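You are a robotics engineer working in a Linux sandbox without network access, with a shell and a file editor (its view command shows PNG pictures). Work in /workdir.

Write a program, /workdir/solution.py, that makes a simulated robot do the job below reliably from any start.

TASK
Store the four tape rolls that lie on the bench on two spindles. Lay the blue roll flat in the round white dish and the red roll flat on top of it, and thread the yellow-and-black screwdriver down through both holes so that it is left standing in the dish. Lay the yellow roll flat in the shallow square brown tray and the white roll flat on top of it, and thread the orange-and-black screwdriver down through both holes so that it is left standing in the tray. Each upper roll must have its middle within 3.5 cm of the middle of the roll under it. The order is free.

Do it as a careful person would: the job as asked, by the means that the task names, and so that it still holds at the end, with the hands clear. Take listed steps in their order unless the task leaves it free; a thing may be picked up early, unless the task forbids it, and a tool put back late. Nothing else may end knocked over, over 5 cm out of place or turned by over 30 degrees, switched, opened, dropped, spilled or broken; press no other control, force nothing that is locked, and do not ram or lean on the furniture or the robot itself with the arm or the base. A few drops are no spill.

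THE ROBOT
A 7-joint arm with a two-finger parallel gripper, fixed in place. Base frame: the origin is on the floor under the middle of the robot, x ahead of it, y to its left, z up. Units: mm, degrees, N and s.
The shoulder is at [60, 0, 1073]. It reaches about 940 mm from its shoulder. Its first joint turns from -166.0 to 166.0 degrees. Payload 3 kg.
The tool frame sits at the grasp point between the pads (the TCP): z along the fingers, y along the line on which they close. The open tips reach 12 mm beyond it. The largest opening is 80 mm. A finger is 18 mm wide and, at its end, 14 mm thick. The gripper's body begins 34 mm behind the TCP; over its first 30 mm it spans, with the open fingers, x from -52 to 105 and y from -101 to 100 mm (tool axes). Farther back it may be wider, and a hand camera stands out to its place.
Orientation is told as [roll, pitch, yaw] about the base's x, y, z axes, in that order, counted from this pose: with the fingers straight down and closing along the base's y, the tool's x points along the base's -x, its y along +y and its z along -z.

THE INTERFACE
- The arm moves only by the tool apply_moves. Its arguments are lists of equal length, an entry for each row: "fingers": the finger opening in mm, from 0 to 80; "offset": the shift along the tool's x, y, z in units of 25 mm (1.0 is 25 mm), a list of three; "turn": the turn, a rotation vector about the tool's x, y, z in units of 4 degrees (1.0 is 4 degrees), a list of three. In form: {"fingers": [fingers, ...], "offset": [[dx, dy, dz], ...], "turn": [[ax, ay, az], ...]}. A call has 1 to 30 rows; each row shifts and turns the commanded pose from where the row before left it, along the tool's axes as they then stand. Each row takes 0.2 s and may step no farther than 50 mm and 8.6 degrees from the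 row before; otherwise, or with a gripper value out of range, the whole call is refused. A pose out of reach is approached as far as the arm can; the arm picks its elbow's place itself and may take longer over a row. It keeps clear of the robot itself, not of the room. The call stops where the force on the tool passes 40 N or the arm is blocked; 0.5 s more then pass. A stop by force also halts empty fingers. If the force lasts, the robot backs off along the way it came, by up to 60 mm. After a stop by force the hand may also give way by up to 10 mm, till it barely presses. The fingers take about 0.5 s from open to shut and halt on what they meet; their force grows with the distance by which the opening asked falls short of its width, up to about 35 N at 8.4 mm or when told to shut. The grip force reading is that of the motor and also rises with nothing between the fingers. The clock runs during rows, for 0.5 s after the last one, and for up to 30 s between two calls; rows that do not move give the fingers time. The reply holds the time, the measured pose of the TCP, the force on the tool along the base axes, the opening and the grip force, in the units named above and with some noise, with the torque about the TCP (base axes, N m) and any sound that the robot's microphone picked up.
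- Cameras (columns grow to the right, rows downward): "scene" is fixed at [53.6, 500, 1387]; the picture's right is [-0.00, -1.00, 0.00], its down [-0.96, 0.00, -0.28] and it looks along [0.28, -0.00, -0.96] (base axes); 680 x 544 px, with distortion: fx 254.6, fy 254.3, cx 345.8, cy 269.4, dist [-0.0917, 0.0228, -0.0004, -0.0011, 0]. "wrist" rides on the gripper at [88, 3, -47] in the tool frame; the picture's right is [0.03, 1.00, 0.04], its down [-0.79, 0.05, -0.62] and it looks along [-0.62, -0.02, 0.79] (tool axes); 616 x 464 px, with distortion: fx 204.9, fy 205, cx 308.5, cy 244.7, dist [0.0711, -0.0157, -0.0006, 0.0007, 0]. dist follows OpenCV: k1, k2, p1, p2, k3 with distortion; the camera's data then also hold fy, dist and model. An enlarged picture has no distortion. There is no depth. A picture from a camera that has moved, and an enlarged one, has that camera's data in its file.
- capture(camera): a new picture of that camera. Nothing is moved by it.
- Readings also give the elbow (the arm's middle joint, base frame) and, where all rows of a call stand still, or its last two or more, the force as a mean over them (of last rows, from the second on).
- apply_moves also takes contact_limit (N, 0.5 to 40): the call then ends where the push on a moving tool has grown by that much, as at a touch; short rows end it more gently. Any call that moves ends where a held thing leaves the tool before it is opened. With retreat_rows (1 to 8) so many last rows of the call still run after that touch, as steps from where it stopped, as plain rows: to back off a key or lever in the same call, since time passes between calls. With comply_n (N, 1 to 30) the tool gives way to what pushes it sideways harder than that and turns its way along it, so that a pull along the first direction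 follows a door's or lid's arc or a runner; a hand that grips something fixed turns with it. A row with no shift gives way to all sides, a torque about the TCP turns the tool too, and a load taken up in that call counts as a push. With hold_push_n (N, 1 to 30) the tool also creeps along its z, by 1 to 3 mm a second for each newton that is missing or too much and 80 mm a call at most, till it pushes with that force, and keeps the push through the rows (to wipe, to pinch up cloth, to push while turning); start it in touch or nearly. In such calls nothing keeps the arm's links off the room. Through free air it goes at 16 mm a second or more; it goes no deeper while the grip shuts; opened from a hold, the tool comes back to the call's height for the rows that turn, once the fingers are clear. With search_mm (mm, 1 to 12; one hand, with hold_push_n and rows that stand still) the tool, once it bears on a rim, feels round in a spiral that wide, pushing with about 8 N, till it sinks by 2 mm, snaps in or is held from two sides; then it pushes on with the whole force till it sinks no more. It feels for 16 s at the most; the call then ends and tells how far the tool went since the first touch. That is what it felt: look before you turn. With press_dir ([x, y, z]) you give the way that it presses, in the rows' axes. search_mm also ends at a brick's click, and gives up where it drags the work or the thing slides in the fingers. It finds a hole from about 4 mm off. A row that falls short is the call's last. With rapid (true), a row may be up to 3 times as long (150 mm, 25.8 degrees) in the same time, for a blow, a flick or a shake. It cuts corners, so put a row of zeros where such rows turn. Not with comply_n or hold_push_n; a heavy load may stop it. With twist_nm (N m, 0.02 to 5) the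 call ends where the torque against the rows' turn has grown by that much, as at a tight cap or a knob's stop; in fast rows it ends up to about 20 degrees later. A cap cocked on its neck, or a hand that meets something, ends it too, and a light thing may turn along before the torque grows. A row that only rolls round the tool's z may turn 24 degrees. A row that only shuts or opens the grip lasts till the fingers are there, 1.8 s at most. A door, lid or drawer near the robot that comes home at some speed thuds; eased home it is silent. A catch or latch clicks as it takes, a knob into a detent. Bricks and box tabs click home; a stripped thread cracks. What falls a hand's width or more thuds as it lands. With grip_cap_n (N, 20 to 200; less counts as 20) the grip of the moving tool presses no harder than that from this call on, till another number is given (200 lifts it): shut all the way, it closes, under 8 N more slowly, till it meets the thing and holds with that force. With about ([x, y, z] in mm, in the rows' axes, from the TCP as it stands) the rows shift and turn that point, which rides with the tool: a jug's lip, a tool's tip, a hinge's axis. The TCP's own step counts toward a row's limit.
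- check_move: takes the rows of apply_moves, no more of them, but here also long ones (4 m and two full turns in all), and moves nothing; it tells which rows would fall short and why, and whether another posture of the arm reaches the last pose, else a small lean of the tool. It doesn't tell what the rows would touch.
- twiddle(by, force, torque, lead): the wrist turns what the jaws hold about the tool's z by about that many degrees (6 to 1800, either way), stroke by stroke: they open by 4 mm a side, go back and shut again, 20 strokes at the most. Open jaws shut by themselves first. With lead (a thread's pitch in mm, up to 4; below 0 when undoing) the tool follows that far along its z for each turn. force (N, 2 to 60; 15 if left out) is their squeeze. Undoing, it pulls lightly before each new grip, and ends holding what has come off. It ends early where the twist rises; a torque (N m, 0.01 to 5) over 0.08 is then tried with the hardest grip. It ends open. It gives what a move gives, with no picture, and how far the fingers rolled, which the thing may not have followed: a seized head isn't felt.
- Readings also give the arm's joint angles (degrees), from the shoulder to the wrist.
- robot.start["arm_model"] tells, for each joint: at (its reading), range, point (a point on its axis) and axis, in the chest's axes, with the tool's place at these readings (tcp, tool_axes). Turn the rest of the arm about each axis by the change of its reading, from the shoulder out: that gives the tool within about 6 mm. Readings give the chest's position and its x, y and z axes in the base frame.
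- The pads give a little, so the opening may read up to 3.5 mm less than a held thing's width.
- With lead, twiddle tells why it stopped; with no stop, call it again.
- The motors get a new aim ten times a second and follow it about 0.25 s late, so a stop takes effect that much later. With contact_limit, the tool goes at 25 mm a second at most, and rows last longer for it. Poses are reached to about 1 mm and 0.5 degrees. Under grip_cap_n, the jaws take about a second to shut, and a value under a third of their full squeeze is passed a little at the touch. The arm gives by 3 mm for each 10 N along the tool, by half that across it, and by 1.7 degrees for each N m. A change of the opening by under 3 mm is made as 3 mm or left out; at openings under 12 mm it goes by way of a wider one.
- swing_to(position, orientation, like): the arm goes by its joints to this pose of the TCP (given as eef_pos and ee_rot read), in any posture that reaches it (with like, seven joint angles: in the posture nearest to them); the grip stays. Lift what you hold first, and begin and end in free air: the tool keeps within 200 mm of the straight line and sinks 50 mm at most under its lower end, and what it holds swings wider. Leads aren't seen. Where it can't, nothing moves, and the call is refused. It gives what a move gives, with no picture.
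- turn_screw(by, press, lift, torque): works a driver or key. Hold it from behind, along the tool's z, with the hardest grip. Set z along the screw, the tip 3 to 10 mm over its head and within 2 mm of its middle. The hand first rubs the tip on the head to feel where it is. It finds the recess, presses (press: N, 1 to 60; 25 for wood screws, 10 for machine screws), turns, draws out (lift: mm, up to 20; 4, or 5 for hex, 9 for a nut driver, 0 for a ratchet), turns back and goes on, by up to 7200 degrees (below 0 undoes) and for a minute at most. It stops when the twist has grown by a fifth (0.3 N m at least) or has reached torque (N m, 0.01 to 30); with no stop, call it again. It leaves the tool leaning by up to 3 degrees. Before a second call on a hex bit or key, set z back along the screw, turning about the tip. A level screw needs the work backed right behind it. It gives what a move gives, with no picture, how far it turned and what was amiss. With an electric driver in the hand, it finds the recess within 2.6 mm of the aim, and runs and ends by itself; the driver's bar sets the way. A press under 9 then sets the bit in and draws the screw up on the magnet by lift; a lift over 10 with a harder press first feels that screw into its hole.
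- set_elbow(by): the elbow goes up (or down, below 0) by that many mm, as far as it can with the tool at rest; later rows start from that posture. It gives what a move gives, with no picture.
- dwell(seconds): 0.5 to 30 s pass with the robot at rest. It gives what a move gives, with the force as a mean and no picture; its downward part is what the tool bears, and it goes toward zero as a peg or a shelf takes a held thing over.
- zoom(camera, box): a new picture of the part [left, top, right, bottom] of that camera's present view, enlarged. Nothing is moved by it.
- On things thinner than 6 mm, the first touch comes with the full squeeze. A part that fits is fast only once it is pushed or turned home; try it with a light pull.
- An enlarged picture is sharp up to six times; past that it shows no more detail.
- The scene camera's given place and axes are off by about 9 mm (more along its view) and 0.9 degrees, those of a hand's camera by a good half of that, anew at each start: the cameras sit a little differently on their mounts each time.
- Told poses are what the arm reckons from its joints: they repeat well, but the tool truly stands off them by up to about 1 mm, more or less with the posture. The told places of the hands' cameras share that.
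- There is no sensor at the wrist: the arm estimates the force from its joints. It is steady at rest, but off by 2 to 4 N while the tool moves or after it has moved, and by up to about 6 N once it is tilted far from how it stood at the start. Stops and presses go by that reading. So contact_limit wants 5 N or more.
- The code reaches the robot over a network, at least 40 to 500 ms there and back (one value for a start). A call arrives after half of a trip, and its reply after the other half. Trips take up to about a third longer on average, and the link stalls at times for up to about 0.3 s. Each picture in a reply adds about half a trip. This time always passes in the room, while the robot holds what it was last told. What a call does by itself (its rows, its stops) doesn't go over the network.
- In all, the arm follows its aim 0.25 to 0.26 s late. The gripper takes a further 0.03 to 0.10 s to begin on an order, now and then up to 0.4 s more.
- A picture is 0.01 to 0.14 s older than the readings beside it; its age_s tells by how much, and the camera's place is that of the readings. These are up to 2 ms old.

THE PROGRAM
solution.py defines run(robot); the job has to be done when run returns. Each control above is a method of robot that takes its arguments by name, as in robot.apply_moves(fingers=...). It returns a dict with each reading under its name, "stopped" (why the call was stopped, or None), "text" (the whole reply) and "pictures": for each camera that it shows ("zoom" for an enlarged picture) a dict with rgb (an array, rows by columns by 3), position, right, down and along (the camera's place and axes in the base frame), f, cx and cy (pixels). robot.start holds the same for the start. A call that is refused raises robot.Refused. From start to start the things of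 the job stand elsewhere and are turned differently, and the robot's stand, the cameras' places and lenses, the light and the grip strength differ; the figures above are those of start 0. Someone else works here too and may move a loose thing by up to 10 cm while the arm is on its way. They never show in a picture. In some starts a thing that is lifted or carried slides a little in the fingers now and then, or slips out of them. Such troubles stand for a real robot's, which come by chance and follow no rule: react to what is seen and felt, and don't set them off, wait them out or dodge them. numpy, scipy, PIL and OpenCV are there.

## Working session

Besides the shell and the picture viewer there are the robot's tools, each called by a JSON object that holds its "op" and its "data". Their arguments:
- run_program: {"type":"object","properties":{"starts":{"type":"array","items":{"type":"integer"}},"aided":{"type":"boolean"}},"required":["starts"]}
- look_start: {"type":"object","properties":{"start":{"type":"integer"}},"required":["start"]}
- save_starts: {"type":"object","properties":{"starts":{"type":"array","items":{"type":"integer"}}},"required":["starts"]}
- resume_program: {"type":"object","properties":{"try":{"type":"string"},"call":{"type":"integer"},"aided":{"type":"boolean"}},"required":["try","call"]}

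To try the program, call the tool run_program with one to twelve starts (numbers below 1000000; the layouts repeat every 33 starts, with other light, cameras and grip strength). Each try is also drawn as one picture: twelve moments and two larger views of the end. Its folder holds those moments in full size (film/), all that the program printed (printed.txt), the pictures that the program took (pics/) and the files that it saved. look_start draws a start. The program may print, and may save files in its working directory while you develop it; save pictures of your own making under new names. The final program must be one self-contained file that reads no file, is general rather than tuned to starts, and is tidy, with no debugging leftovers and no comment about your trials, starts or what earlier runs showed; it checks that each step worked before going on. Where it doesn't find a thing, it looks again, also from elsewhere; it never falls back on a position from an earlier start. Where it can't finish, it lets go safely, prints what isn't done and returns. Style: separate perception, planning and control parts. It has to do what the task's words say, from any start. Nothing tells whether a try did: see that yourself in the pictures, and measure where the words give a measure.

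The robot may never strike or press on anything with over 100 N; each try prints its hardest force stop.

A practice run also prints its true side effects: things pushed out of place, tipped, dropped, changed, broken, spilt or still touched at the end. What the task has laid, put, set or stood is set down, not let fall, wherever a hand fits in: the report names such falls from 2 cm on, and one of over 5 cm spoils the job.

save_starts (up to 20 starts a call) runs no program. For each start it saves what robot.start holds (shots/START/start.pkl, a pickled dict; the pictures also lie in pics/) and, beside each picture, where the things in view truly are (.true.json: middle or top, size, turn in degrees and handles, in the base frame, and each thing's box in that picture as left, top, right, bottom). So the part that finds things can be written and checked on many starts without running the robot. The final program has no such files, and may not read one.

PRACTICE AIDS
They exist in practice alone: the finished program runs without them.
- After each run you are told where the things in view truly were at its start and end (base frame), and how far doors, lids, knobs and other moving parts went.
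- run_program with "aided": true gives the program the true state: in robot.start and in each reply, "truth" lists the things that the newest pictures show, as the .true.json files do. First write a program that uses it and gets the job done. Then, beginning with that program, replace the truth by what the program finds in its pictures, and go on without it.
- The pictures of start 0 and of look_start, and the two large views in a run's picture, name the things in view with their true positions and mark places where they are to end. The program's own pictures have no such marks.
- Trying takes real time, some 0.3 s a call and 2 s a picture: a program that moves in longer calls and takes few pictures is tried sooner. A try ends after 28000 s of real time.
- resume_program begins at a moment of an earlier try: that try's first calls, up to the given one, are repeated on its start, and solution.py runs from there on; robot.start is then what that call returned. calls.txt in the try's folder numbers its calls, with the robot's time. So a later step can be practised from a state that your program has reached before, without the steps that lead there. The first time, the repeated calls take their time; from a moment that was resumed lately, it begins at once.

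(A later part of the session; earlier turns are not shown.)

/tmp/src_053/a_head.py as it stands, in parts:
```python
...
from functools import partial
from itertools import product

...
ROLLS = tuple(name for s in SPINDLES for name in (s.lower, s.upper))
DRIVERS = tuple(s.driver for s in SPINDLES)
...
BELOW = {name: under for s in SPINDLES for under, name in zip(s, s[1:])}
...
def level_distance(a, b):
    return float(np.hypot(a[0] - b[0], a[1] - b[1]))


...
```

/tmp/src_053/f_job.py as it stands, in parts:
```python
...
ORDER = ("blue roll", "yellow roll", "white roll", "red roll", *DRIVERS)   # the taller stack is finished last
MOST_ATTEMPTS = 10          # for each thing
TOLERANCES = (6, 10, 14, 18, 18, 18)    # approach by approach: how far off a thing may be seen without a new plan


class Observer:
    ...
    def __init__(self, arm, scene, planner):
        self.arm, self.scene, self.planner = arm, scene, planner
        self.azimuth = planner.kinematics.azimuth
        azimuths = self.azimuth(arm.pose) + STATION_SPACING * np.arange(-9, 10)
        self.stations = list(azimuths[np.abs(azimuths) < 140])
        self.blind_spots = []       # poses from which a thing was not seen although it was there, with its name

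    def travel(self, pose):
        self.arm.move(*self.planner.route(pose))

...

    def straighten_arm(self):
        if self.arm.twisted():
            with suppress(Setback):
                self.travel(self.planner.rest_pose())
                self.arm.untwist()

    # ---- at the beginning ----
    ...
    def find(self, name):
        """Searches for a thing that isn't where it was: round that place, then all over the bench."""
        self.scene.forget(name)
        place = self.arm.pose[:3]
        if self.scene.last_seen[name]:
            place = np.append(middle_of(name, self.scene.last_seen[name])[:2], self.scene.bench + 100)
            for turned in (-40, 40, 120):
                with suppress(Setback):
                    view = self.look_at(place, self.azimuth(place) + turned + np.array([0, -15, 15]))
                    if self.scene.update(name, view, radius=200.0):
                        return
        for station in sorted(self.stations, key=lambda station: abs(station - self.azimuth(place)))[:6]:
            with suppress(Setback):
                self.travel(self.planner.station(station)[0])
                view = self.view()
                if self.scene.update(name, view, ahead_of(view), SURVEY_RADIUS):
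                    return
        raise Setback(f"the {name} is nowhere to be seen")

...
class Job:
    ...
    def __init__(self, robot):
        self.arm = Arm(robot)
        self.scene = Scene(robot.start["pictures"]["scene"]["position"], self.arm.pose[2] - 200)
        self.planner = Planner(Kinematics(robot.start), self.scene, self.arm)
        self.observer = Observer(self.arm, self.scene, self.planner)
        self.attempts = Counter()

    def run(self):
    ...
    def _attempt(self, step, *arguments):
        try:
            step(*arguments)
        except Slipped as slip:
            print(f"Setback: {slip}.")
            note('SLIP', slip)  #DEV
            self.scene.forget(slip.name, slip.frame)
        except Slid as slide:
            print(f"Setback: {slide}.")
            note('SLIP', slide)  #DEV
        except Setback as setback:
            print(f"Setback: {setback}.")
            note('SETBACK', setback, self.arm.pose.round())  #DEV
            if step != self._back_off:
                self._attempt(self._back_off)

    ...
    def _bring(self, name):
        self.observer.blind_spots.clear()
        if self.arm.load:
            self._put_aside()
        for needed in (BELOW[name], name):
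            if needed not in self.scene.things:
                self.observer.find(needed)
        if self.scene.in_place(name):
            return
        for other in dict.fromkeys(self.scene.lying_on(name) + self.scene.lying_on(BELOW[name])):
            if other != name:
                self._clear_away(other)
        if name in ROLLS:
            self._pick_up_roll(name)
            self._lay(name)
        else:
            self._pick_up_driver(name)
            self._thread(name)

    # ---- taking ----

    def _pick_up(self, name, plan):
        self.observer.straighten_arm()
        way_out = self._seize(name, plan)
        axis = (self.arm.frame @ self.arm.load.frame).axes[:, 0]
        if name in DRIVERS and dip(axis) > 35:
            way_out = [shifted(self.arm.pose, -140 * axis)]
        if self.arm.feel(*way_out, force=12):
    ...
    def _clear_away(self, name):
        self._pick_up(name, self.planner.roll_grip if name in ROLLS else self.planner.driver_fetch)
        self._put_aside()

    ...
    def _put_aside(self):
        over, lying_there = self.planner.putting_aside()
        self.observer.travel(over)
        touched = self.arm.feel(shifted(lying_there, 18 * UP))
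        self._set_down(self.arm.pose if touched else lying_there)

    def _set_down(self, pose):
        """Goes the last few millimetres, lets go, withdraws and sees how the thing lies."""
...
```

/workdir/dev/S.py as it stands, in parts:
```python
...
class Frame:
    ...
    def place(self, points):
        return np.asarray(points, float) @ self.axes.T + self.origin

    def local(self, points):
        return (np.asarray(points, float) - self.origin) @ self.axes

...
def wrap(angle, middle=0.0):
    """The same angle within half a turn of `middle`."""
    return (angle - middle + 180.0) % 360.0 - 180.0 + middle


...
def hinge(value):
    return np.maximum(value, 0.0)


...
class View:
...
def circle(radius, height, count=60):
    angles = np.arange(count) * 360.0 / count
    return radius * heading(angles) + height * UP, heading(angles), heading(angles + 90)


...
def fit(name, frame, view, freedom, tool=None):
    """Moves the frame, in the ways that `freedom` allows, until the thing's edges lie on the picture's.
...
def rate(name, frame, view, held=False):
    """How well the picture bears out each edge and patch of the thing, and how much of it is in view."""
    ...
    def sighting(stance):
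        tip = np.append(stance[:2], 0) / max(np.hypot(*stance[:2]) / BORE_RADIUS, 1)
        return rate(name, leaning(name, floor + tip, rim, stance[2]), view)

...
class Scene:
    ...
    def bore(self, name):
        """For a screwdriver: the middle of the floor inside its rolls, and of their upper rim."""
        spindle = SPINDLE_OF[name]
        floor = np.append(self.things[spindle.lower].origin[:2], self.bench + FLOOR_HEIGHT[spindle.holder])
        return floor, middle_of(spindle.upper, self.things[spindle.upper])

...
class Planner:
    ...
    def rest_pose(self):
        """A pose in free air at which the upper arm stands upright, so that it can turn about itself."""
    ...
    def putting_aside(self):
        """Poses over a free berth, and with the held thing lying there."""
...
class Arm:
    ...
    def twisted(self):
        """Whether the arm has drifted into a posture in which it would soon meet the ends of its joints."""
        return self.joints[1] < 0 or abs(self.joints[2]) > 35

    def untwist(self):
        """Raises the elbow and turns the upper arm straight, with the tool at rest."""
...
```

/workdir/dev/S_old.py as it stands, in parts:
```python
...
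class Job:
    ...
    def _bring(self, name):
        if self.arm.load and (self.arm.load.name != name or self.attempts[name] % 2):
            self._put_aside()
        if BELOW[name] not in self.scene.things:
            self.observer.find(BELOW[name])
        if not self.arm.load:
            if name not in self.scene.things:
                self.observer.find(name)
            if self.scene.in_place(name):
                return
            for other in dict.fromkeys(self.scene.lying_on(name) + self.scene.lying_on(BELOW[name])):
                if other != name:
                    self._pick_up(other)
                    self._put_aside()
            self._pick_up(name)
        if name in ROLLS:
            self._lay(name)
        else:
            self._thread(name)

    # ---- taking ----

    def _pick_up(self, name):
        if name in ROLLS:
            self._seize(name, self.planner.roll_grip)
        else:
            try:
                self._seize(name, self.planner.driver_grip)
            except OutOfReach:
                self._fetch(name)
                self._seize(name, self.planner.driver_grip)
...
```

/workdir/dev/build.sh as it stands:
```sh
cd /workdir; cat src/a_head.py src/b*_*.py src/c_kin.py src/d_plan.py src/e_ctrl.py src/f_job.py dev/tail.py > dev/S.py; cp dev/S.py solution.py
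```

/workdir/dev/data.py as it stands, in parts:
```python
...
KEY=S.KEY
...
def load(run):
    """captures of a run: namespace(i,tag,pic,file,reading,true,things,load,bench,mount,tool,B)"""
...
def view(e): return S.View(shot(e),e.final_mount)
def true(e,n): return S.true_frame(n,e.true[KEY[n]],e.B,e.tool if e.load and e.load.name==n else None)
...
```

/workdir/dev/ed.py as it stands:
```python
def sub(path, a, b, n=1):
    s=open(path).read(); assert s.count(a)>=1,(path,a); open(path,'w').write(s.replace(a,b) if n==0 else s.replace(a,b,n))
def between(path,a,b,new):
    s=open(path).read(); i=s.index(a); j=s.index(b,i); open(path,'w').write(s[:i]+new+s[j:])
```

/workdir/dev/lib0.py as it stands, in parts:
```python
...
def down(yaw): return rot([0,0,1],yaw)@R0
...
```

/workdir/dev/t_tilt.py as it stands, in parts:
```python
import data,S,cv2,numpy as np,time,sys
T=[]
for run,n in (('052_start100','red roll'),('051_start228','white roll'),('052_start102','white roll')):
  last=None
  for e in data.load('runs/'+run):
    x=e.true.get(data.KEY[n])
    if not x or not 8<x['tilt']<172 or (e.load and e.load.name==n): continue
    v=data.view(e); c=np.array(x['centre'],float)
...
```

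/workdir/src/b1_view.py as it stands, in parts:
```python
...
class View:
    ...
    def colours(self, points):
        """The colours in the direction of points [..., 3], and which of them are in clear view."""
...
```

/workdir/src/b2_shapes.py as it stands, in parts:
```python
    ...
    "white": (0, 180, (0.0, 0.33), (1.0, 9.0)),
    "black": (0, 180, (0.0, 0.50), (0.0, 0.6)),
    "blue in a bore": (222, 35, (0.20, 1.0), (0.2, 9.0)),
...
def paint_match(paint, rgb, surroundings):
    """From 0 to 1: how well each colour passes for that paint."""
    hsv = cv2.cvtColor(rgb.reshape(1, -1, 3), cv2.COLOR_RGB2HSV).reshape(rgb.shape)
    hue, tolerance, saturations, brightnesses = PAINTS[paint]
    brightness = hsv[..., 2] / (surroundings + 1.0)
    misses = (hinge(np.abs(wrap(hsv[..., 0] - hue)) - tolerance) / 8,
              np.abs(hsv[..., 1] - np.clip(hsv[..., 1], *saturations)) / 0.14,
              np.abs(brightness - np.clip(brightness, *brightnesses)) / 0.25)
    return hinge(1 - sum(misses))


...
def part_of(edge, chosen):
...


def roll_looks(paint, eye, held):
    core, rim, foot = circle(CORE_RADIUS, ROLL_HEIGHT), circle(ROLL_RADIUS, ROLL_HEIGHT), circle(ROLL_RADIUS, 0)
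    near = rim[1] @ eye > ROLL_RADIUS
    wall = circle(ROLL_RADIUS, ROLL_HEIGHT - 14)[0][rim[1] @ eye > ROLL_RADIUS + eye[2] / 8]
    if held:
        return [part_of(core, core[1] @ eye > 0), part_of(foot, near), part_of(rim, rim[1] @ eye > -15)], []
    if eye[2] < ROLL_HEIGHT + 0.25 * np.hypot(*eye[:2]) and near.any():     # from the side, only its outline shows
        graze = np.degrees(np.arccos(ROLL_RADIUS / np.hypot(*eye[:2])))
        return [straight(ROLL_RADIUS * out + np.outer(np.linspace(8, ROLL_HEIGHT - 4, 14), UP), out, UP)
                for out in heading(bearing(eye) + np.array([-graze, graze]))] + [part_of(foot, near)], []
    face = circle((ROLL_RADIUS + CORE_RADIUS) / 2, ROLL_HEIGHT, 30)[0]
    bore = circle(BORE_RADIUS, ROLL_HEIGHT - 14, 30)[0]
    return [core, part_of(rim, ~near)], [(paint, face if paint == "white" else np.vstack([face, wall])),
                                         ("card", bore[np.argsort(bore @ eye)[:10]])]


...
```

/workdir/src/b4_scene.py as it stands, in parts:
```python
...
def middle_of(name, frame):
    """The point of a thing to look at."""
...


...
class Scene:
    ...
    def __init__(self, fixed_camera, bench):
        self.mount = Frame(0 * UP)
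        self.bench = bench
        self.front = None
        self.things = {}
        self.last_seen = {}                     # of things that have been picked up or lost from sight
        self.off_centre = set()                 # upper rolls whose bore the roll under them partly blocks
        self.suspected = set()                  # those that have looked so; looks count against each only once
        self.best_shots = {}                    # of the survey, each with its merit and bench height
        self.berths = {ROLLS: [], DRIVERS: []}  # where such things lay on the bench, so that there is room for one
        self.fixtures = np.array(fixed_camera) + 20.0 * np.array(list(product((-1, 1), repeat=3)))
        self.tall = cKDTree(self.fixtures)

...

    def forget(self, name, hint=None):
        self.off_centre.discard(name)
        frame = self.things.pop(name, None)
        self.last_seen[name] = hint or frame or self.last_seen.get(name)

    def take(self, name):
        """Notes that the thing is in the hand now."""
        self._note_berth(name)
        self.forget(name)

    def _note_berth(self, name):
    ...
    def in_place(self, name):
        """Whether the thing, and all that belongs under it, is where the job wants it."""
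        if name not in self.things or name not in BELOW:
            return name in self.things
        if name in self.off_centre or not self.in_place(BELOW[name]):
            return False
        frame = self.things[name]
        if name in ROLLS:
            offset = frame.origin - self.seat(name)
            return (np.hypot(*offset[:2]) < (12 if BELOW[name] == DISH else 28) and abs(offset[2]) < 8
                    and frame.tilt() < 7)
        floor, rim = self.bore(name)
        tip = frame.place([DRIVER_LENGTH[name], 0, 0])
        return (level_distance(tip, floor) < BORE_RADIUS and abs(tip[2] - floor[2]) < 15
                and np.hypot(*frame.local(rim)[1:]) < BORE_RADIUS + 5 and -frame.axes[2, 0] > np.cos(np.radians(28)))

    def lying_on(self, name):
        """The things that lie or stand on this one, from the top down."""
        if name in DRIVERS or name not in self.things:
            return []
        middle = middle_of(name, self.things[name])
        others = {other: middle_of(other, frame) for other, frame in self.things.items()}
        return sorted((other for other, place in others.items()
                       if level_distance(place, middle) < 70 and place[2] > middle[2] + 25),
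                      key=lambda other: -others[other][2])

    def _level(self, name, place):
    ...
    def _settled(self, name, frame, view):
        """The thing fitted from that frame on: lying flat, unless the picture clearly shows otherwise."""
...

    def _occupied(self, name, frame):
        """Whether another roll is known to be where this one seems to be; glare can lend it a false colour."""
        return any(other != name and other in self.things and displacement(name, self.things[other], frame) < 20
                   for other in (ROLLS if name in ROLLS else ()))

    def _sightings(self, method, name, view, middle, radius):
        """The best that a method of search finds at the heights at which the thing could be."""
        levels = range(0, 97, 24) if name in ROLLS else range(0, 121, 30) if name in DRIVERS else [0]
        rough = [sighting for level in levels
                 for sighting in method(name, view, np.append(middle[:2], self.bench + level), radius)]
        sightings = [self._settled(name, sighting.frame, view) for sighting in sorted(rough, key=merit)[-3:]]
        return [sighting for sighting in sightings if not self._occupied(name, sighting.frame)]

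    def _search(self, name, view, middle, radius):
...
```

View /workdir/view/s.png

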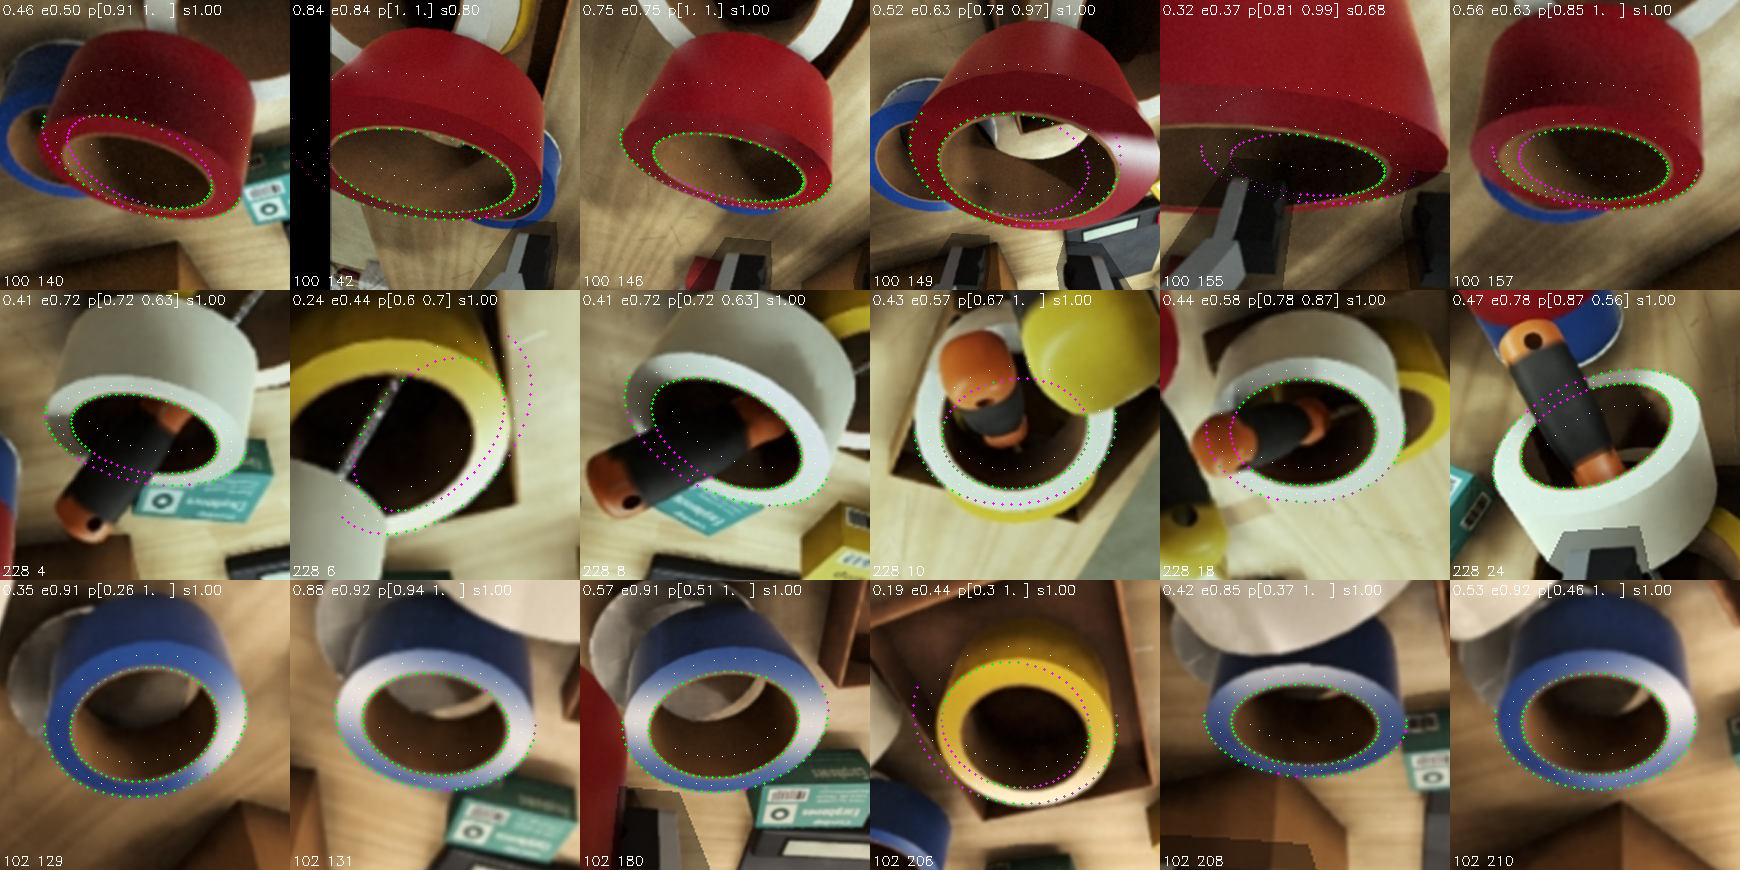

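```bash
cd /workdir; cat > dev/t_wall.py <<'E'
import data,S,cv2,numpy as np,glob,os,pickle
from multiprocessing import Pool
def one(run):
    out=[]
    try: E=[e for e in data.load(run) if e.B and not e.load]
    except Exception as x: return out
    for e in E[::2]:
        v=data.view(e)
        for n in S.ROLLS:
            if data.KEY[n] not in e.true: continue
            t=data.true(e,n)
            if np.linalg.norm(t.origin-v.camera.origin)>650 or not v.colours(t.place(48*S.UP)[None,None])[1].all(): continue
            f=S.fit(n,t,v,S.SLIDE); s=S.rate(n,f,v); ed,ps,sur=S.rate.last
            if ed<.65 or s.seen<.8: continue
            eye=f.local(v.camera.origin); rim=S.circle(52,48)
            wall=S.circle(52,34)[0][rim[1]@eye>52+eye[2]/8]
            w=S.rate('white roll',f,v).score
            if len(wall)<4: out.append((run,e.i,n,w,-1,-1,-1)); continue
            rgb,cl=v.colours(f.place(wall)); h=cv2.cvtColor(rgb[None],cv2.COLOR_RGB2HSV)[0][cl]
            if len(h)>3: out.append((run,e.i,n,w,*np.median(h,0)/[1,1,sur]))
    return out
if __name__=='__main__':
    R=sum(Pool(2).map(one,[os.path.dirname(p) for p in sorted(glob.glob('runs/0[1-5]*/tall.npy')) if int(p[5:8]) in (15,16,18,23,24,25,26,27,54)]),[])
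    pickle.dump(R,open('/tmp/wall.pkl','wb'))
    for n in S.ROLLS:
        A=np.array([r[3:] for r in R if r[2]==n]); B=A[A[:,1]>=0]; q=[0,1,5,50,95,99,100]
        print(n,len(A),len(B)); print('  as white',np.percentile(B[:,0],q).round(2),'no wall',np.percentile(A[A[:,1]<0][:,0],q).round(2),(B[:,0]>.45).sum()); print('  sat',np.percentile(B[:,2],q).round(2),'bri',np.percentile(B[:,3],q).round(2))
E
time dev/py dev/t_wall.py
```

```text
blue roll 651 632
  as white [0.01 0.01 0.01 0.02 0.38 0.58 0.71] no wall [0.02 0.02 0.02 0.02 0.04 0.19 0.23] 17
  sat [0.05 0.2  0.27 0.47 0.63 0.69 0.72] bri [0.18 0.28 0.36 0.68 1.17 1.38 1.5 ]
red roll 578 573
  as white [0.01 0.01 0.01 0.02 0.28 0.4  0.55] no wall [0.01 0.01 0.01 0.02 0.02 0.02 0.02] 4
  sat [0.64 0.67 0.72 0.82 0.9  0.92 0.95] bri [0.36 0.47 0.56 0.78 1.19 1.41 1.84]
yellow roll 417 415
  as white [0.01 0.01 0.01 0.02 0.49 0.69 0.85] no wall [0.02 0.02 0.02 0.02 0.02 0.02 0.02] 29
  sat [0.66 0.69 0.72 0.81 0.89 0.92 0.94] bri [0.49 0.51 0.56 0.74 1.14 1.43 1.52]
white roll 813 790
  as white [0.34 0.55 0.64 0.96 0.97 0.97 0.98] no wall [0.83 0.84 0.87 0.96 0.97 0.97 0.97] 789
  sat [0.   0.06 0.11 0.23 0.37 0.45 0.6 ] bri [0.46 0.65 0.78 1.42 2.42 2.79 3.02]
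real	0m34.957s
user	0m58.432s
sys	0m1.113s
```

```bash
cd /workdir && cat > /tmp/a.py <<'E'
import pickle,numpy as np
R=pickle.load(open('/tmp/wall.pkl','rb'))
print([tuple(np.round(r[3:],2).tolist()) for r in R if r[2]=='blue roll' and r[3]>.42])
W=np.array([r[3:] for r in R if r[2]=='white roll' and r[4]>=0]); b=W[(abs(W[:,1]-222)<70)]; print(len(b),np.percentile(b[:,2],[50,90,100]),np.percentile(b[:,1],[0,10,50,90,100]))
print(np.round(W[(W[:,3]<.72)|(W[:,2]>.43)],2).tolist())
E
dev/py /tmp/a.py
```

```text
[(0.5, 220.53, 0.52, 0.47), (0.64, 228.77, 0.53, 0.4), (0.5, 229.07, 0.24, 0.43), (0.45, 227.15, 0.45, 0.45), (0.46, 231.69, 0.39, 0.76), (0.58, 219.31, 0.64, 0.56), (0.5, 218.68, 0.6, 0.51), (0.43, 221.51, 0.5, 0.79), (0.45, 226.97, 0.57, 0.46), (0.45, 40.09, 0.05, 0.28), (0.47, 225.85, 0.34, 0.72), (0.64, 216.9, 0.48, 0.32), (0.55, 218.82, 0.55, 0.69), (0.45, 223.18, 0.4, 0.98), (0.61, 220.19, 0.32, 0.21), (0.67, 221.25, 0.33, 0.22), (0.55, 226.51, 0.36, 0.35), (0.43, 226.5, 0.36, 0.32), (0.43, 229.68, 0.53, 0.4), (0.59, 230.99, 0.5, 0.5), (0.71, 219.77, 0.45, 0.45), (0.57, 230.15, 0.36, 0.37), (0.44, 227.84, 0.35, 0.3), (0.45, 223.09, 0.42, 0.65)]
1 [0.0031001 0.0031001 0.0031001] [238.12594604 238.12594604 238.12594604 238.12594604 238.12594604]
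[[0.97, 18.71, 0.5, 0.58], [0.97, 22.73, 0.44, 0.93], [0.79, 21.08, 0.37, 0.65], [0.76, 33.95, 0.51, 0.46], [0.81, 34.74, 0.35, 0.64], [0.84, 30.97, 0.6, 0.85], [0.86, 51.55, 0.21, 0.65], [0.83, 29.85, 0.33, 0.54], [0.91, 27.08, 0.18, 0.72], [0.97, 32.52, 0.46, 1.08], [0.73, 33.6, 0.52, 0.99], [0.58, 32.43, 0.44, 0.97], [0.95, 26.12, 0.21, 0.69], [0.95, 30.62, 0.28, 0.66], [0.93, 34.31, 0.43, 0.58], [0.57, 30.85, 0.59, 1.85], [0.9, 40.28, 0.21, 0.69], [0.86, 29.32, 0.45, 0.53], [0.88, 38.3, 0.31, 0.59], [0.71, 25.74, 0.36, 0.68], [0.81, 48.73, 0.25, 0.71], [0.76, 25.87, 0.44, 2.07], [0.86, 32.16, 0.46, 1.52], [0.95, 29.04, 0.36, 0.72], [0.92, 24.61, 0.16, 0.7]]
```

```bash
cd /workdir && cat > /tmp/e.py <<'E'
from ed import *
f='src/b2_shapes.py'
sub(f,'''    "black": (0, 180''','''    "shaded white": (42, 140, (0.0, 0.50), (0.45, 9.0)),
    "black": (0, 180''')
sub(f,'''    misses = (hinge(np.abs(wrap(hsv[..., 0] - hue)) - tolerance) / 8,
''','''    has_hue = hsv[..., 1] > 0.18
    misses = (hinge(np.abs(wrap(hsv[..., 0] - hue)) - tolerance) / 8 * has_hue,
''')
sub(f,'''    return [core, part_of(rim, ~near)], [(paint, face if paint == "white" else np.vstack([face, wall])),
                                         ("card", bore[np.argsort(bore @ eye)[:10]])]
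''','''    patches = [(paint, np.vstack([face, wall]))]
    if paint == "white" and len(wall):      # glare can whiten the face of any roll, but not its wall
        patches = [(paint, face), ("shaded white", wall)]
    return [core, part_of(rim, ~near)], patches + [("card", bore[np.argsort(bore @ eye)[:10]])]
''')
E
dev/py /tmp/e.py; sh dev/build.sh; dev/py dev/t_wall.py | grep -v sat
```

```text
blue roll 651 632
  as white [0.   0.   0.   0.   0.1  0.2  0.25] no wall [0.02 0.02 0.02 0.02 0.04 0.19 0.23] 0
red roll 578 573
  as white [0.   0.   0.   0.   0.02 0.06 0.12] no wall [0.01 0.01 0.01 0.02 0.02 0.02 0.02] 0
yellow roll 417 415
  as white [0.   0.   0.   0.   0.08 0.16 0.25] no wall [0.02 0.02 0.02 0.02 0.02 0.02 0.02] 0
white roll 813 790
  as white [0.34 0.54 0.63 0.95 0.97 0.97 0.97] no wall [0.83 0.84 0.87 0.96 0.97 0.97 0.97] 787
```

```bash
cd /workdir && cat > /tmp/e.py <<'E'
from ed import *
f='src/b4_scene.py'
between(f,'''    def _occupied(self''','''    def _sightings(self''','')
sub(f,'''        sightings = [self._settled(name, sighting.frame, view) for sighting in sorted(rough, key=merit)[-3:]]
        return [sighting for sighting in sightings if not self._occupied(name, sighting.frame)]
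''','''        return [self._settled(name, sighting.frame, view) for sighting in sorted(rough, key=merit)[-3:]]
''')
sub(f,'''        self.off_centre = set()                 # upper''','''        self.fallen = set()                     # things that have yet to be set down, wherever they have landed
        self.off_centre = set()                 # upper''')
sub(f,'''    def forget(self, name, hint=None):
        self.off_centre.discard(name)
        frame = self.things.pop(name, None)
        self.last_seen[name] = hint or frame or self.last_seen.get(name)

    def take(self, name):
        """Notes that the thing is in the hand now."""
        self._note_berth(name)
        self.forget(name)
''','''    def forget(self, name):
        self.off_centre.discard(name)
        self.last_seen[name] = self.things.pop(name, None) or self.last_seen.get(name)

    def take(self, name):
        """Notes that the thing is in the hand now."""
        self._note_berth(name)
        self.fallen.discard(name)
        self.forget(name)

    def lose(self, name, frame):
        """Notes that the thing has fallen out of the hand there."""
        self.fallen.add(name)
        self.last_seen[name] = frame
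''')
sub(f,'''        if name in self.off_centre or not self.in_place(BELOW[name]):''','''        if name in self.off_centre | self.fallen or not self.in_place(BELOW[name]):''')
sub(f,'''    def lying_on(self, name):
        """The things that lie or stand on this one, from the top down."""
        if name in DRIVERS or name not in self.things:
            return []
        middle = middle_of(name, self.things[name])
        others = {other: middle_of(other, frame) for other, frame in self.things.items()}
        return sorted((other for other, place in others.items()
                       if level_distance(place, middle) < 70 and place[2] > middle[2] + 25),
                      key=lambda other: -others[other][2])
''','''    def rising_over(self, name, radius, height):
        """The things within `radius` of this one that are higher than it by `height`, from the top down."""
        middle = middle_of(name, self.things[name])
        others = {other: middle_of(other, frame) for other, frame in self.things.items()}
        return sorted((other for other, place in others.items()
                       if level_distance(place, middle) < radius and place[2] > middle[2] + height),
                      key=lambda other: -others[other][2])

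    def lying_on(self, name):
        return self.rising_over(name, 70.0, 25.0) if name in self.things and name not in DRIVERS else []
''')
f='src/f_job.py'
sub(f,'''MOST_ATTEMPTS = 10          # for each thing
''','''MOST_ATTEMPTS = 10          # for each thing
MISSES_BEFORE_CLEARING = 2  # after so many failures to pick a thing up, its tall neighbours are taken away
''')
sub(f,'''        self.blind_spots = []  ''','''        self.search_turns = cycle((-40, 40, 120))   # each look for a lost thing comes from another side
        self.blind_spots = []  ''')
sub(f,'for turned in (-40, 40, 120):','for turned in islice(self.search_turns, 3):')
sub('src/a_head.py','from itertools import product','from itertools import cycle, islice, product')
sub(f,'''        self.attempts = Counter()
''','''        self.attempts, self.misses = Counter(), Counter()
''')
sub(f,'self.scene.forget(slip.name, slip.frame)','self.scene.lose(slip.name, slip.frame)')
between(f,'''        for needed in (BELOW[name], name):''','''    # ---- taking ----''','''        if BELOW[name] not in self.scene.things:
            self.observer.find(BELOW[name])
        if name not in self.scene.things or self.misses[name]:
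            self.observer.find(name)
        if self.scene.in_place(name):
            return
        self._make_room(name)
        pick_up, leave = (self._pick_up_roll, self._lay) if name in ROLLS else (self._pick_up_driver, self._thread)
        try:
            pick_up(name)
        except Setback:
            self.misses[name] += 1
            raise
        self.misses[name] = 0
        leave(name)

    def _make_room(self, name):
        in_the_way = self.scene.lying_on(name) + self.scene.lying_on(BELOW[name])
        for other in dict.fromkeys(in_the_way):
            if other != name:
                self._clear_away(other)
        if self.misses[name] == MISSES_BEFORE_CLEARING:
            with suppress(OutOfReach):
                for other in self.scene.rising_over(name, 170.0, 40.0):
                    self._clear_away(other)

''')
sub(f,'''        over, lying_there = self.planner.putting_aside()
''','''        try:
            over, lying_there = self.planner.putting_aside()
        except OutOfReach:
            self.observer.rest()
            over, lying_there = self.planner.putting_aside()
''')
sub(f,'''    def straighten_arm(self):
        if self.arm.twisted():
            with suppress(Setback):
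                self.travel(self.planner.rest_pose())
                self.arm.untwist()
''','''    def rest(self):
        self.travel(self.planner.rest_pose())
        self.arm.untwist()

    def straighten_arm(self):
        if self.arm.twisted():
            with suppress(Setback):
                self.rest()
''')
E
dev/py /tmp/e.py; sh dev/build.sh; cat dev/drops.py; cat > /tmp/a.py <<'E'
import glob,pickle,re
for f in sorted(glob.glob('runs/0[1-4]*/dev.txt')):
    if f[5:8] in('037','038'): continue
    for l in open(f):
        if 'slipped out' in l:
            L=pickle.load(open(f.replace('dev.txt','log.pkl'),'rb')); i=int(l.split()[0])
            j=i-1 if L[i][0]=='dwell' else i
            print(f[5:-8],l.split()[3:5],L[j][1]['tag'].replace('_run_module_as_main/_run_code/',''),end=' | ')
E
dev/py /tmp/a.py
```

```text
# test wrapper: opens the fingers at a random row of a carry
_real_apply=Arm._apply; _drop={}
def _dropping_apply(self,poses,**o):
    if not _drop: _drop.update(rng=np.random.default_rng(int(abs(self.pose[:3]).sum()*10)+SALT),plan={},n=0)
    if self.load and len(poses)>3:
        name=self.load.name; rng=_drop['rng']
        if name not in _drop['plan']: _drop['plan'][name]=int(rng.uniform(8,48 if name in ROLLS else 80)) if rng.random()<RATE else 10**6
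        k=_drop['plan'][name]; _drop['plan'][name]-=len(poses)
        if 0<=k<len(poses):
            _drop['plan'][name]=10**6
            if k: _real_apply(self,poses[:k],**o)
            self.opening=self.width+8; _real_apply(self,poses[k:k+3]); note('DROP',name,self.pose.round())
            self.opening=0.; _real_apply(self,[self.pose]*3); self.pause(1.)
            note('LANDED',{k:SPY.t[KEY[name]].get(k) for k in('centre','yaw','tilt')}); return 'dropped'
    return _real_apply(self,poses,**o)
Arm._apply=_dropping_apply
012_start5 ['red', 'roll'] _pick_up | 012_start6 ['white', 'roll'] _pick_up | 015_start11 ['red', 'roll'] _pick_up/feel/_call | 015_start11 ['orange', 'screwdriver'] _thread/_call | 015_start11 ['orange', 'screwdriver'] _pick_up/feel/_call | 015_start5 ['orange', 'screwdriver'] _thread/_call | 015_start5 ['orange', 'screwdriver'] _pick_up/_fetch/feel/_call | 015_start6 ['blue', 'roll'] _pick_up/feel/_call | 015_start6 ['yellow', 'roll'] _pick_up/feel/_call | 016_start15 ['yellow', 'roll'] _pick_up/feel/_call | 016_start20 ['yellow', 'roll'] _pick_up/feel/_call | 016_start21 ['red', 'roll'] _lay/_call | 018_start20 ['blue', 'roll'] _pick_up/feel/_call | 018_start20 ['orange', 'screwdriver'] _put_aside/feel/_call | 018_start20 ['orange', 'screwdriver'] _thread/_call | 018_start22 ['orange', 'screwdriver'] _thread/_call | 018_start23 ['white', 'roll'] _lay/_call | 021_start7 ['orange', 'screwdriver'] _thread/_call | 023_start33 ['orange', 'screwdriver'] _thread/_call | 024_start107 ['blue', 'roll'] _pick_up_roll/_pick_up/feel/_call | 024_start107 ['orange', 'screwdriver'] _thread/_call | 024_start74 ['yellow', 'screwdriver'] _pick_up_driver/_pick_up/feel/_call | 025_start74 ['orange', 'screwdriver'] _pick_up_driver/_pick_up/feel/_call | 026_start42 ['yellow',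 'screwdriver'] _pick_up_driver/_pick_up/feel/_call | 029_start204 ['red', 'roll'] _lay/_call | 041_start230 ['yellow', 'screwdriver'] _pick_up_driver/_pick_up/feel/_call | 
```

```bash
cd /workdir; sh dev/build.sh; cat dev/drops.py >> solution.py; echo 'SALT=1; RATE=0.45' >> solution.py; python -m py_compile solution.py
```

```text
(no output)
```

{"op": "run_program", "data": {"starts": [100,102,108,110,111,243], "aided": true}}

```text
start 100: the program ran to its end; ended at 432 s after 225 calls; force stops 0; side effects: none; picture: runs/055_start100/film.png
truly, at the start (base frame, mm): parcel tape roll middle [669.0, 240.0, 848.0], turned -143.0 degrees; trinket dish middle [630.0, 433.0, 836.0], turned 130.0 degrees; parcel tape roll middle [803.0, 127.0, 848.0], turned -20.0 degrees; flat screwdriver middle [263.0, 667.0, 839.0], turned -120.0 degrees; trinket dish top [630.0, 433.0, 832.0], turned 130.0 degrees; parcel tape roll middle [338.0, 600.0, 848.0], turned -162.0 degrees; brown tray top [485.0, 495.0, 827.0], turned -136.0 degrees; parcel tape roll middle [829.0, 368.0, 848.0], turned 136.0 degrees; cross screwdriver middle [189.0, 834.0, 839.0], turned 107.0 degrees; tray middle [485.0, 495.0, 839.0], turned -136.0 degrees; bike lamp box middle [525.0, 722.0, 846.0], turned -13.0 degrees; earphones box middle [645.0, 636.0, 841.0], turned -44.0 degrees; postal scale tare button middle [381.0, 808.0, 853.0], slid to -0.0 (shut 0.0, open 3.0)
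truly, at the end (base frame, mm): parcel tape roll middle [631.0, 432.0, 872.0], turned 98.0 degrees; trinket dish middle [630.0, 433.0, 836.0], turned 130.0 degrees; parcel tape roll middle [634.0, 431.0, 920.0], turned 141.0 degrees; flat screwdriver middle [652.0, 425.0, 938.0], turned 159.0 degrees; parcel tape roll middle [485.0, 494.0, 852.0], turned 145.0 degrees; parcel tape roll middle [489.0, 492.0, 900.0], turned 144.0 degrees; cross screwdriver middle [517.0, 482.0, 930.0], turned 161.0 degrees; tray middle [485.0, 493.0, 839.0], turned -135.0 degrees
truly, parts that move: postal scale tare button slides from 0 (shut) to 3 (open) mm: -0 at the start, -0 to -0 on the way, -0 at the end; order carton front flap turns from 0 (shut) to 170 (open) degrees: 147.3 at the start, 147.3 to 147.3 on the way, 147.3 at the end; order carton left flap turns from 0 (shut) to 170 (open) degrees: 149.7 at the start, 149.7 to 149.7 on the way, 149.7 at the end; order carton right flap turns from 0 (shut) to 170 (open) degrees: 128.2 at the start, 128.2 to 128.2 on the way, 128.2 at the end; barcode scanner power switch turns from -10 (shut) to 10 (open) degrees: -10 at the start, -10 to -10 on the way, -10 at the end; postal scale power switch turns from -10 (shut) to 10 (open) degrees: -10 at the start, -10 to -10 on the way, -10 at the end
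Setback: something is in the way of the blue roll.
Setback: the white roll has slipped out of the fingers.
Setback: the red roll has slipped out of the fingers.
Both spindles are complete.

start 102: the program ran to its end; ended at 677 s after 288 calls; force stops 0; side effects: flat screwdriver was dropped, not set down; picture: runs/055_start102/film.png
truly, at the start (base frame, mm): parcel tape roll middle [504.0, 228.0, 850.0], turned 149.0 degrees; trinket dish middle [588.0, 409.0, 838.0], turned -60.0 degrees; parcel tape roll middle [701.0, 78.0, 850.0], turned 93.0 degrees; flat screwdriver middle [204.0, 633.0, 842.0], turned -151.0 degrees; trinket dish top [588.0, 409.0, 834.0], turned -60.0 degrees; parcel tape roll middle [249.0, 499.0, 850.0], turned 123.0 degrees; brown tray top [424.0, 468.0, 830.0], turned -125.0 degrees; parcel tape roll middle [795.0, 311.0, 850.0], turned -38.0 degrees; cross screwdriver middle [126.0, 742.0, 842.0], turned 114.0 degrees; tray middle [424.0, 468.0, 841.0], turned -125.0 degrees; order carton front flap middle [822.0, 416.0, 978.0], turned to 140.5 degrees (shut 0.0, open 170.0)
truly, at the end (base frame, mm): parcel tape roll middle [589.0, 409.0, 874.0], turned -73.0 degrees; trinket dish middle [588.0, 409.0, 838.0], turned -62.0 degrees; parcel tape roll middle [589.0, 406.0, 922.0], turned 5.0 degrees; flat screwdriver middle [669.0, 542.0, 842.0], turned -149.0 degrees; trinket dish top [588.0, 409.0, 834.0], turned -62.0 degrees; parcel tape roll middle [424.0, 468.0, 854.0], turned -158.0 degrees; brown tray top [424.0, 468.0, 830.0], turned -125.0 degrees; parcel tape roll middle [427.0, 465.0, 902.0], turned -40.0 degrees; cross screwdriver middle [447.0, 442.0, 933.0], turned 130.0 degrees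; tray middle [424.0, 468.0, 841.0], turned -125.0 degrees; order carton front flap middle [822.0, 416.0, 978.0], turned to 140.5 degrees (shut 0.0, open 170.0)
truly, parts that move: order carton front flap turns from 0 (shut) to 170 (open) degrees: 140.5 at the start, 140.5 to 140.5 on the way, 140.5 at the end; order carton left flap turns from 0 (shut) to 170 (open) degrees: 130.9 at the start, 130.9 to 130.9 on the way, 130.9 at the end; barcode scanner power switch turns from -10 (shut) to 10 (open) degrees: -10 at the start, -10 to -10 on the way, -10 at the end; postal scale tare button slides from 0 (shut) to 3 (open) mm: -0 at the start, -0 to -0 on the way, -0 at the end; postal scale power switch turns from -10 (shut) to 10 (open) degrees: -10 at the start, -10 to -10 on the way, -10 at the end; order carton back flap turns from 0 (shut) to 170 (open) degrees: 159.8 at the start, 159.8 to 159.8 on the way, 159.8 at the end; order carton right flap turns from 0 (shut) to 170 (open) degrees: 124.7 at the start, 124.7 to 124.7 on the way, 124.7 at the end
Setback: the blue roll has slipped out of the fingers.
Setback: the yellow roll has slipped out of the fingers.
Setback: the white roll has slipped out of the fingers.
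Setback: the yellow screwdriver has slipped out of the fingers.
Setback: the arm fell short of a pose.
Setback: the arm fell short of a pose.
Setback: the arm fell short of a pose.
Setback: the arm fell short of a pose.
Setback: the arm fell short of a pose.
Setback: the arm fell short of a pose.
Setback: the arm fell short of a pose.
Setback: the arm fell short of a pose.
Setback: the arm fell short of a pose.
Not in place: yellow screwdriver.

start 108: the program ran to its end; ended at 1324 s after 563 calls; force stops 0; side effects: trinket dish was pushed out of place; order carton left was changed; flat screwdriver was dropped, not set down; picture: runs/055_start108/film.png
truly, at the start (base frame, mm): parcel tape roll middle [613.0, 219.0, 839.0], turned -118.0 degrees; trinket dish middle [583.0, 364.0, 827.0], turned -121.0 degrees; parcel tape roll middle [783.0, 26.0, 839.0], turned -118.0 degrees; flat screwdriver middle [227.0, 668.0, 830.0], turned -126.0 degrees; trinket dish top [583.0, 364.0, 823.0], turned -121.0 degrees; parcel tape roll middle [253.0, 526.0, 839.0], turned -138.0 degrees; brown tray top [426.0, 451.0, 818.0], turned 104.0 degrees; parcel tape roll middle [713.0, 289.0, 839.0], turned -139.0 degrees; cross screwdriver middle [106.0, 824.0, 830.0], turned 162.0 degrees; tray middle [426.0, 451.0, 830.0], turned 104.0 degrees
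truly, at the end (base frame, mm): parcel tape roll middle [568.0, 361.0, 863.0], turned -170.0 degrees; trinket dish middle [569.0, 361.0, 827.0], turned -48.0 degrees; parcel tape roll middle [567.0, 360.0, 911.0], turned -171.0 degrees; flat screwdriver middle [511.0, 514.0, 845.0], turned 139.0 degrees; parcel tape roll middle [427.0, 452.0, 843.0], turned -120.0 degrees; brown tray top [427.0, 451.0, 818.0], turned 104.0 degrees; parcel tape roll middle [421.0, 448.0, 891.0], turned 140.0 degrees; cross screwdriver middle [445.0, 428.0, 921.0], turned 121.0 degrees; tray middle [427.0, 451.0, 830.0], turned 104.0 degrees; order carton left flap middle [699.0, 573.0, 950.0], turned to 161.5 degrees (shut 0.0, open 170.0); order carton front flap middle [787.0, 382.0, 949.0], turned to 168.2 degrees (shut 0.0, open 170.0)
truly, parts that move: order carton left flap turns from 0 (shut) to 170 (open) degrees: 149.2 at the start, 149.2 to 170 on the way, 161.5 at the end; order carton front flap turns from 0 (shut) to 170 (open) degrees: 164.3 at the start, 164.3 to 168.2 on the way, 168.2 at the end; barcode scanner power switch turns from -10 (shut) to 10 (open) degrees: -10 at the start, -10 to -10 on the way, -10 at the end; postal scale tare button slides from 0 (shut) to 3 (open) mm: -0 at the start, -0 to -0 on the way, -0 at the end; postal scale power switch turns from -10 (shut) to 10 (open) degrees: -10 at the start, -10 to -10 on the way, -10 at the end; order carton back flap turns from 0 (shut) to 170 (open) degrees: 133.7 at the start, 133.7 to 135.9 on the way, 135.9 at the end; label printer print button slides from 0 (shut) to 3 (open) mm: -0 at the start, -0 to -0 on the way, -0 at the end
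Setback: the blue roll has slipped out of the fingers.
Setback: the yellow roll has slipped out of the fingers.
Setback: the yellow screwdriver has slipped out of the fingers.
Setback: the fingers have missed the yellow screwdriver.
Setback: there is no clear way to grip the yellow screwdriver.
Setback: the fingers have missed the yellow screwdriver.
Setback: the fingers have missed the yellow screwdriver.
Setback: there is no clear way to grip the yellow screwdriver.
Setback: the fingers have missed the yellow screwdriver.
Setback: the fingers have missed the yellow screwdriver.
Setback: the fingers have missed the yellow screwdriver.
Setback: the yellow screwdriver does not stay where it is.
Setback: the orange screwdriver has slipped out of the fingers.
Not in place: yellow screwdriver.

start 110: the program ran to its end; ended at 464 s after 222 calls; force stops 0; side effects: none; picture: runs/055_start110/film.png
truly, at the start (base frame, mm): parcel tape roll middle [610.0, 142.0, 852.0], turned 137.0 degrees; trinket dish middle [599.0, 364.0, 840.0], turned -35.0 degrees; parcel tape roll middle [772.0, 31.0, 852.0], turned -28.0 degrees; flat screwdriver middle [268.0, 682.0, 843.0], turned -153.0 degrees; trinket dish top [599.0, 364.0, 836.0], turned -35.0 degrees; parcel tape roll middle [298.0, 523.0, 852.0], turned -45.0 degrees; brown tray top [451.0, 451.0, 831.0], turned 25.0 degrees; parcel tape roll middle [748.0, 232.0, 852.0], turned -116.0 degrees; cross screwdriver middle [166.0, 778.0, 843.0], turned 154.0 degrees
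truly, at the end (base frame, mm): parcel tape roll middle [600.0, 364.0, 876.0], turned -169.0 degrees; trinket dish middle [600.0, 364.0, 840.0], turned -35.0 degrees; parcel tape roll middle [601.0, 363.0, 924.0], turned -74.0 degrees; flat screwdriver middle [614.0, 351.0, 942.0], turned 144.0 degrees; parcel tape roll middle [452.0, 452.0, 856.0], turned -35.0 degrees; brown tray top [451.0, 451.0, 831.0], turned 25.0 degrees; parcel tape roll middle [456.0, 452.0, 904.0], turned -108.0 degrees; cross screwdriver middle [486.0, 444.0, 934.0], turned 172.0 degrees; tray middle [451.0, 451.0, 843.0], turned 25.0 degrees; order carton front flap middle [806.0, 480.0, 982.0], turned to 135.2 degrees (shut 0.0, open 170.0)
truly, parts that move: order carton front flap turns from 0 (shut) to 170 (open) degrees: 135.2 at the start, 135.2 to 135.2 on the way, 135.2 at the end; order carton right flap turns from 0 (shut) to 170 (open) degrees: 169.6 at the start, 169.6 to 169.6 on the way, 169.6 at the end; barcode scanner power switch turns from -10 (shut) to 10 (open) degrees: -10 at the start, -10 to -10 on the way, -10 at the end; order carton left flap turns from 0 (shut) to 170 (open) degrees: 154.9 at the start, 154.9 to 154.9 on the way, 154.9 at the end; postal scale tare button slides from 0 (shut) to 3 (open) mm: -0 at the start, -0 to -0 on the way, -0 at the end; postal scale power switch turns from -10 (shut) to 10 (open) degrees: -10 at the start, -10 to -10 on the way, -10 at the end
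Setback: the white roll has slipped out of the fingers.
Setback: the white roll has caught on something.
Setback: the red roll has slipped out of the fingers.
Setback: the orange screwdriver has slipped out of the fingers.
Both spindles are complete.

start 111: the program ran to its end; ended at 509 s after 268 calls; force stops 0; side effects: none; picture: runs/055_start111/film.png
truly, at the start (base frame, mm): parcel tape roll middle [615.0, 208.0, 835.0], turned -155.0 degrees; trinket dish middle [644.0, 392.0, 823.0], turned -144.0 degrees; parcel tape roll middle [811.0, 38.0, 835.0], turned 82.0 degrees; flat screwdriver middle [293.0, 722.0, 827.0], turned -142.0 degrees; trinket dish top [644.0, 392.0, 819.0], turned -144.0 degrees; parcel tape roll middle [359.0, 601.0, 835.0], turned 159.0 degrees; brown tray top [506.0, 498.0, 815.0], turned 10.0 degrees; parcel tape roll middle [758.0, 289.0, 835.0], turned -125.0 degrees; cross screwdriver middle [213.0, 814.0, 827.0], turned 39.0 degrees; tray middle [506.0, 498.0, 826.0], turned 10.0 degrees
truly, at the end (base frame, mm): parcel tape roll middle [644.0, 393.0, 859.0], turned -111.0 degrees; trinket dish middle [644.0, 392.0, 823.0], turned -144.0 degrees; parcel tape roll middle [645.0, 394.0, 907.0], turned 154.0 degrees; flat screwdriver middle [663.0, 392.0, 926.0], turned -177.0 degrees; parcel tape roll middle [505.0, 500.0, 839.0], turned -178.0 degrees; brown tray top [506.0, 498.0, 815.0], turned 10.0 degrees; parcel tape roll middle [509.0, 497.0, 887.0], turned -114.0 degrees; cross screwdriver middle [538.0, 473.0, 917.0], turned 119.0 degrees
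truly, parts that move: order carton front flap turns from 0 (shut) to 170 (open) degrees: 153 at the start, 153 to 153 on the way, 153 at the end; order carton left flap turns from 0 (shut) to 170 (open) degrees: 128.7 at the start, 128.7 to 128.7 on the way, 128.7 at the end; barcode scanner power switch turns from -10 (shut) to 10 (open) degrees: -10 at the start, -10 to -10 on the way, -10 at the end; postal scale tare button slides from 0 (shut) to 3 (open) mm: -0 at the start, -0 to -0 on the way, -0 at the end; postal scale power switch turns from -10 (shut) to 10 (open) degrees: -10 at the start, -10 to -10 on the way, -10 at the end; order carton back flap turns from 0 (shut) to 170 (open) degrees: 156 at the start, 156 to 156 on the way, 156 at the end
Setback: the yellow roll has slipped out of the fingers.
Setback: the white roll has slipped out of the fingers.
Setback: the red roll has slipped out of the fingers.
Setback: the yellow screwdriver has slipped out of the fingers.
Setback: the orange screwdriver has slipped out of the fingers.
Both spindles are complete.

start 243: the program ran to its end; ended at 475 s after 238 calls; force stops 0; side effects: none; picture: runs/055_start243/film.png
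truly, at the start (base frame, mm): parcel tape roll middle [615.0, 208.0, 842.0], turned -155.0 degrees; trinket dish middle [644.0, 392.0, 830.0], turned -144.0 degrees; parcel tape roll middle [811.0, 39.0, 842.0], turned 82.0 degrees; flat screwdriver middle [293.0, 722.0, 834.0], turned -142.0 degrees; trinket dish top [644.0, 392.0, 826.0], turned -144.0 degrees; parcel tape roll middle [359.0, 601.0, 842.0], turned 159.0 degrees; brown tray top [506.0, 498.0, 822.0], turned 11.0 degrees; parcel tape roll middle [758.0, 289.0, 842.0], turned -125.0 degrees; cross screwdriver middle [213.0, 814.0, 834.0], turned 39.0 degrees; tray middle [506.0, 498.0, 833.0], turned 11.0 degrees; order carton front flap middle [893.0, 357.0, 956.0], turned to 162.7 degrees (shut 0.0, open 170.0)
truly, at the end (base frame, mm): parcel tape roll middle [644.0, 392.0, 866.0], turned -127.0 degrees; trinket dish middle [644.0, 392.0, 830.0], turned -143.0 degrees; parcel tape roll middle [654.0, 388.0, 914.0], turned 49.0 degrees; flat screwdriver middle [671.0, 383.0, 932.0], turned 161.0 degrees; parcel tape roll middle [506.0, 499.0, 846.0], turned -157.0 degrees; parcel tape roll middle [506.0, 498.0, 894.0], turned -124.0 degrees; cross screwdriver middle [530.0, 476.0, 924.0], turned 156.0 degrees; tray middle [506.0, 498.0, 833.0], turned 11.0 degrees
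truly, parts that move: order carton front flap turns from 0 (shut) to 170 (open) degrees: 162.7 at the start, 162.7 to 162.7 on the way, 162.7 at the end; order carton left flap turns from 0 (shut) to 170 (open) degrees: 154 at the start, 154 to 154 on the way, 154 at the end; barcode scanner power switch turns from -10 (shut) to 10 (open) degrees: -10 at the start, -10 to -10 on the way, -10 at the end; postal scale tare button slides from 0 (shut) to 3 (open) mm: -0 at the start, -0 to -0 on the way, -0 at the end; postal scale power switch turns from -10 (shut) to 10 (open) degrees: -10 at the start, -10 to -10 on the way, -10 at the end
Setback: the yellow roll has slipped out of the fingers.
Setback: the red roll has slipped out of the fingers.
Setback: the orange screwdriver has slipped out of the fingers.
Both spindles are complete.
```

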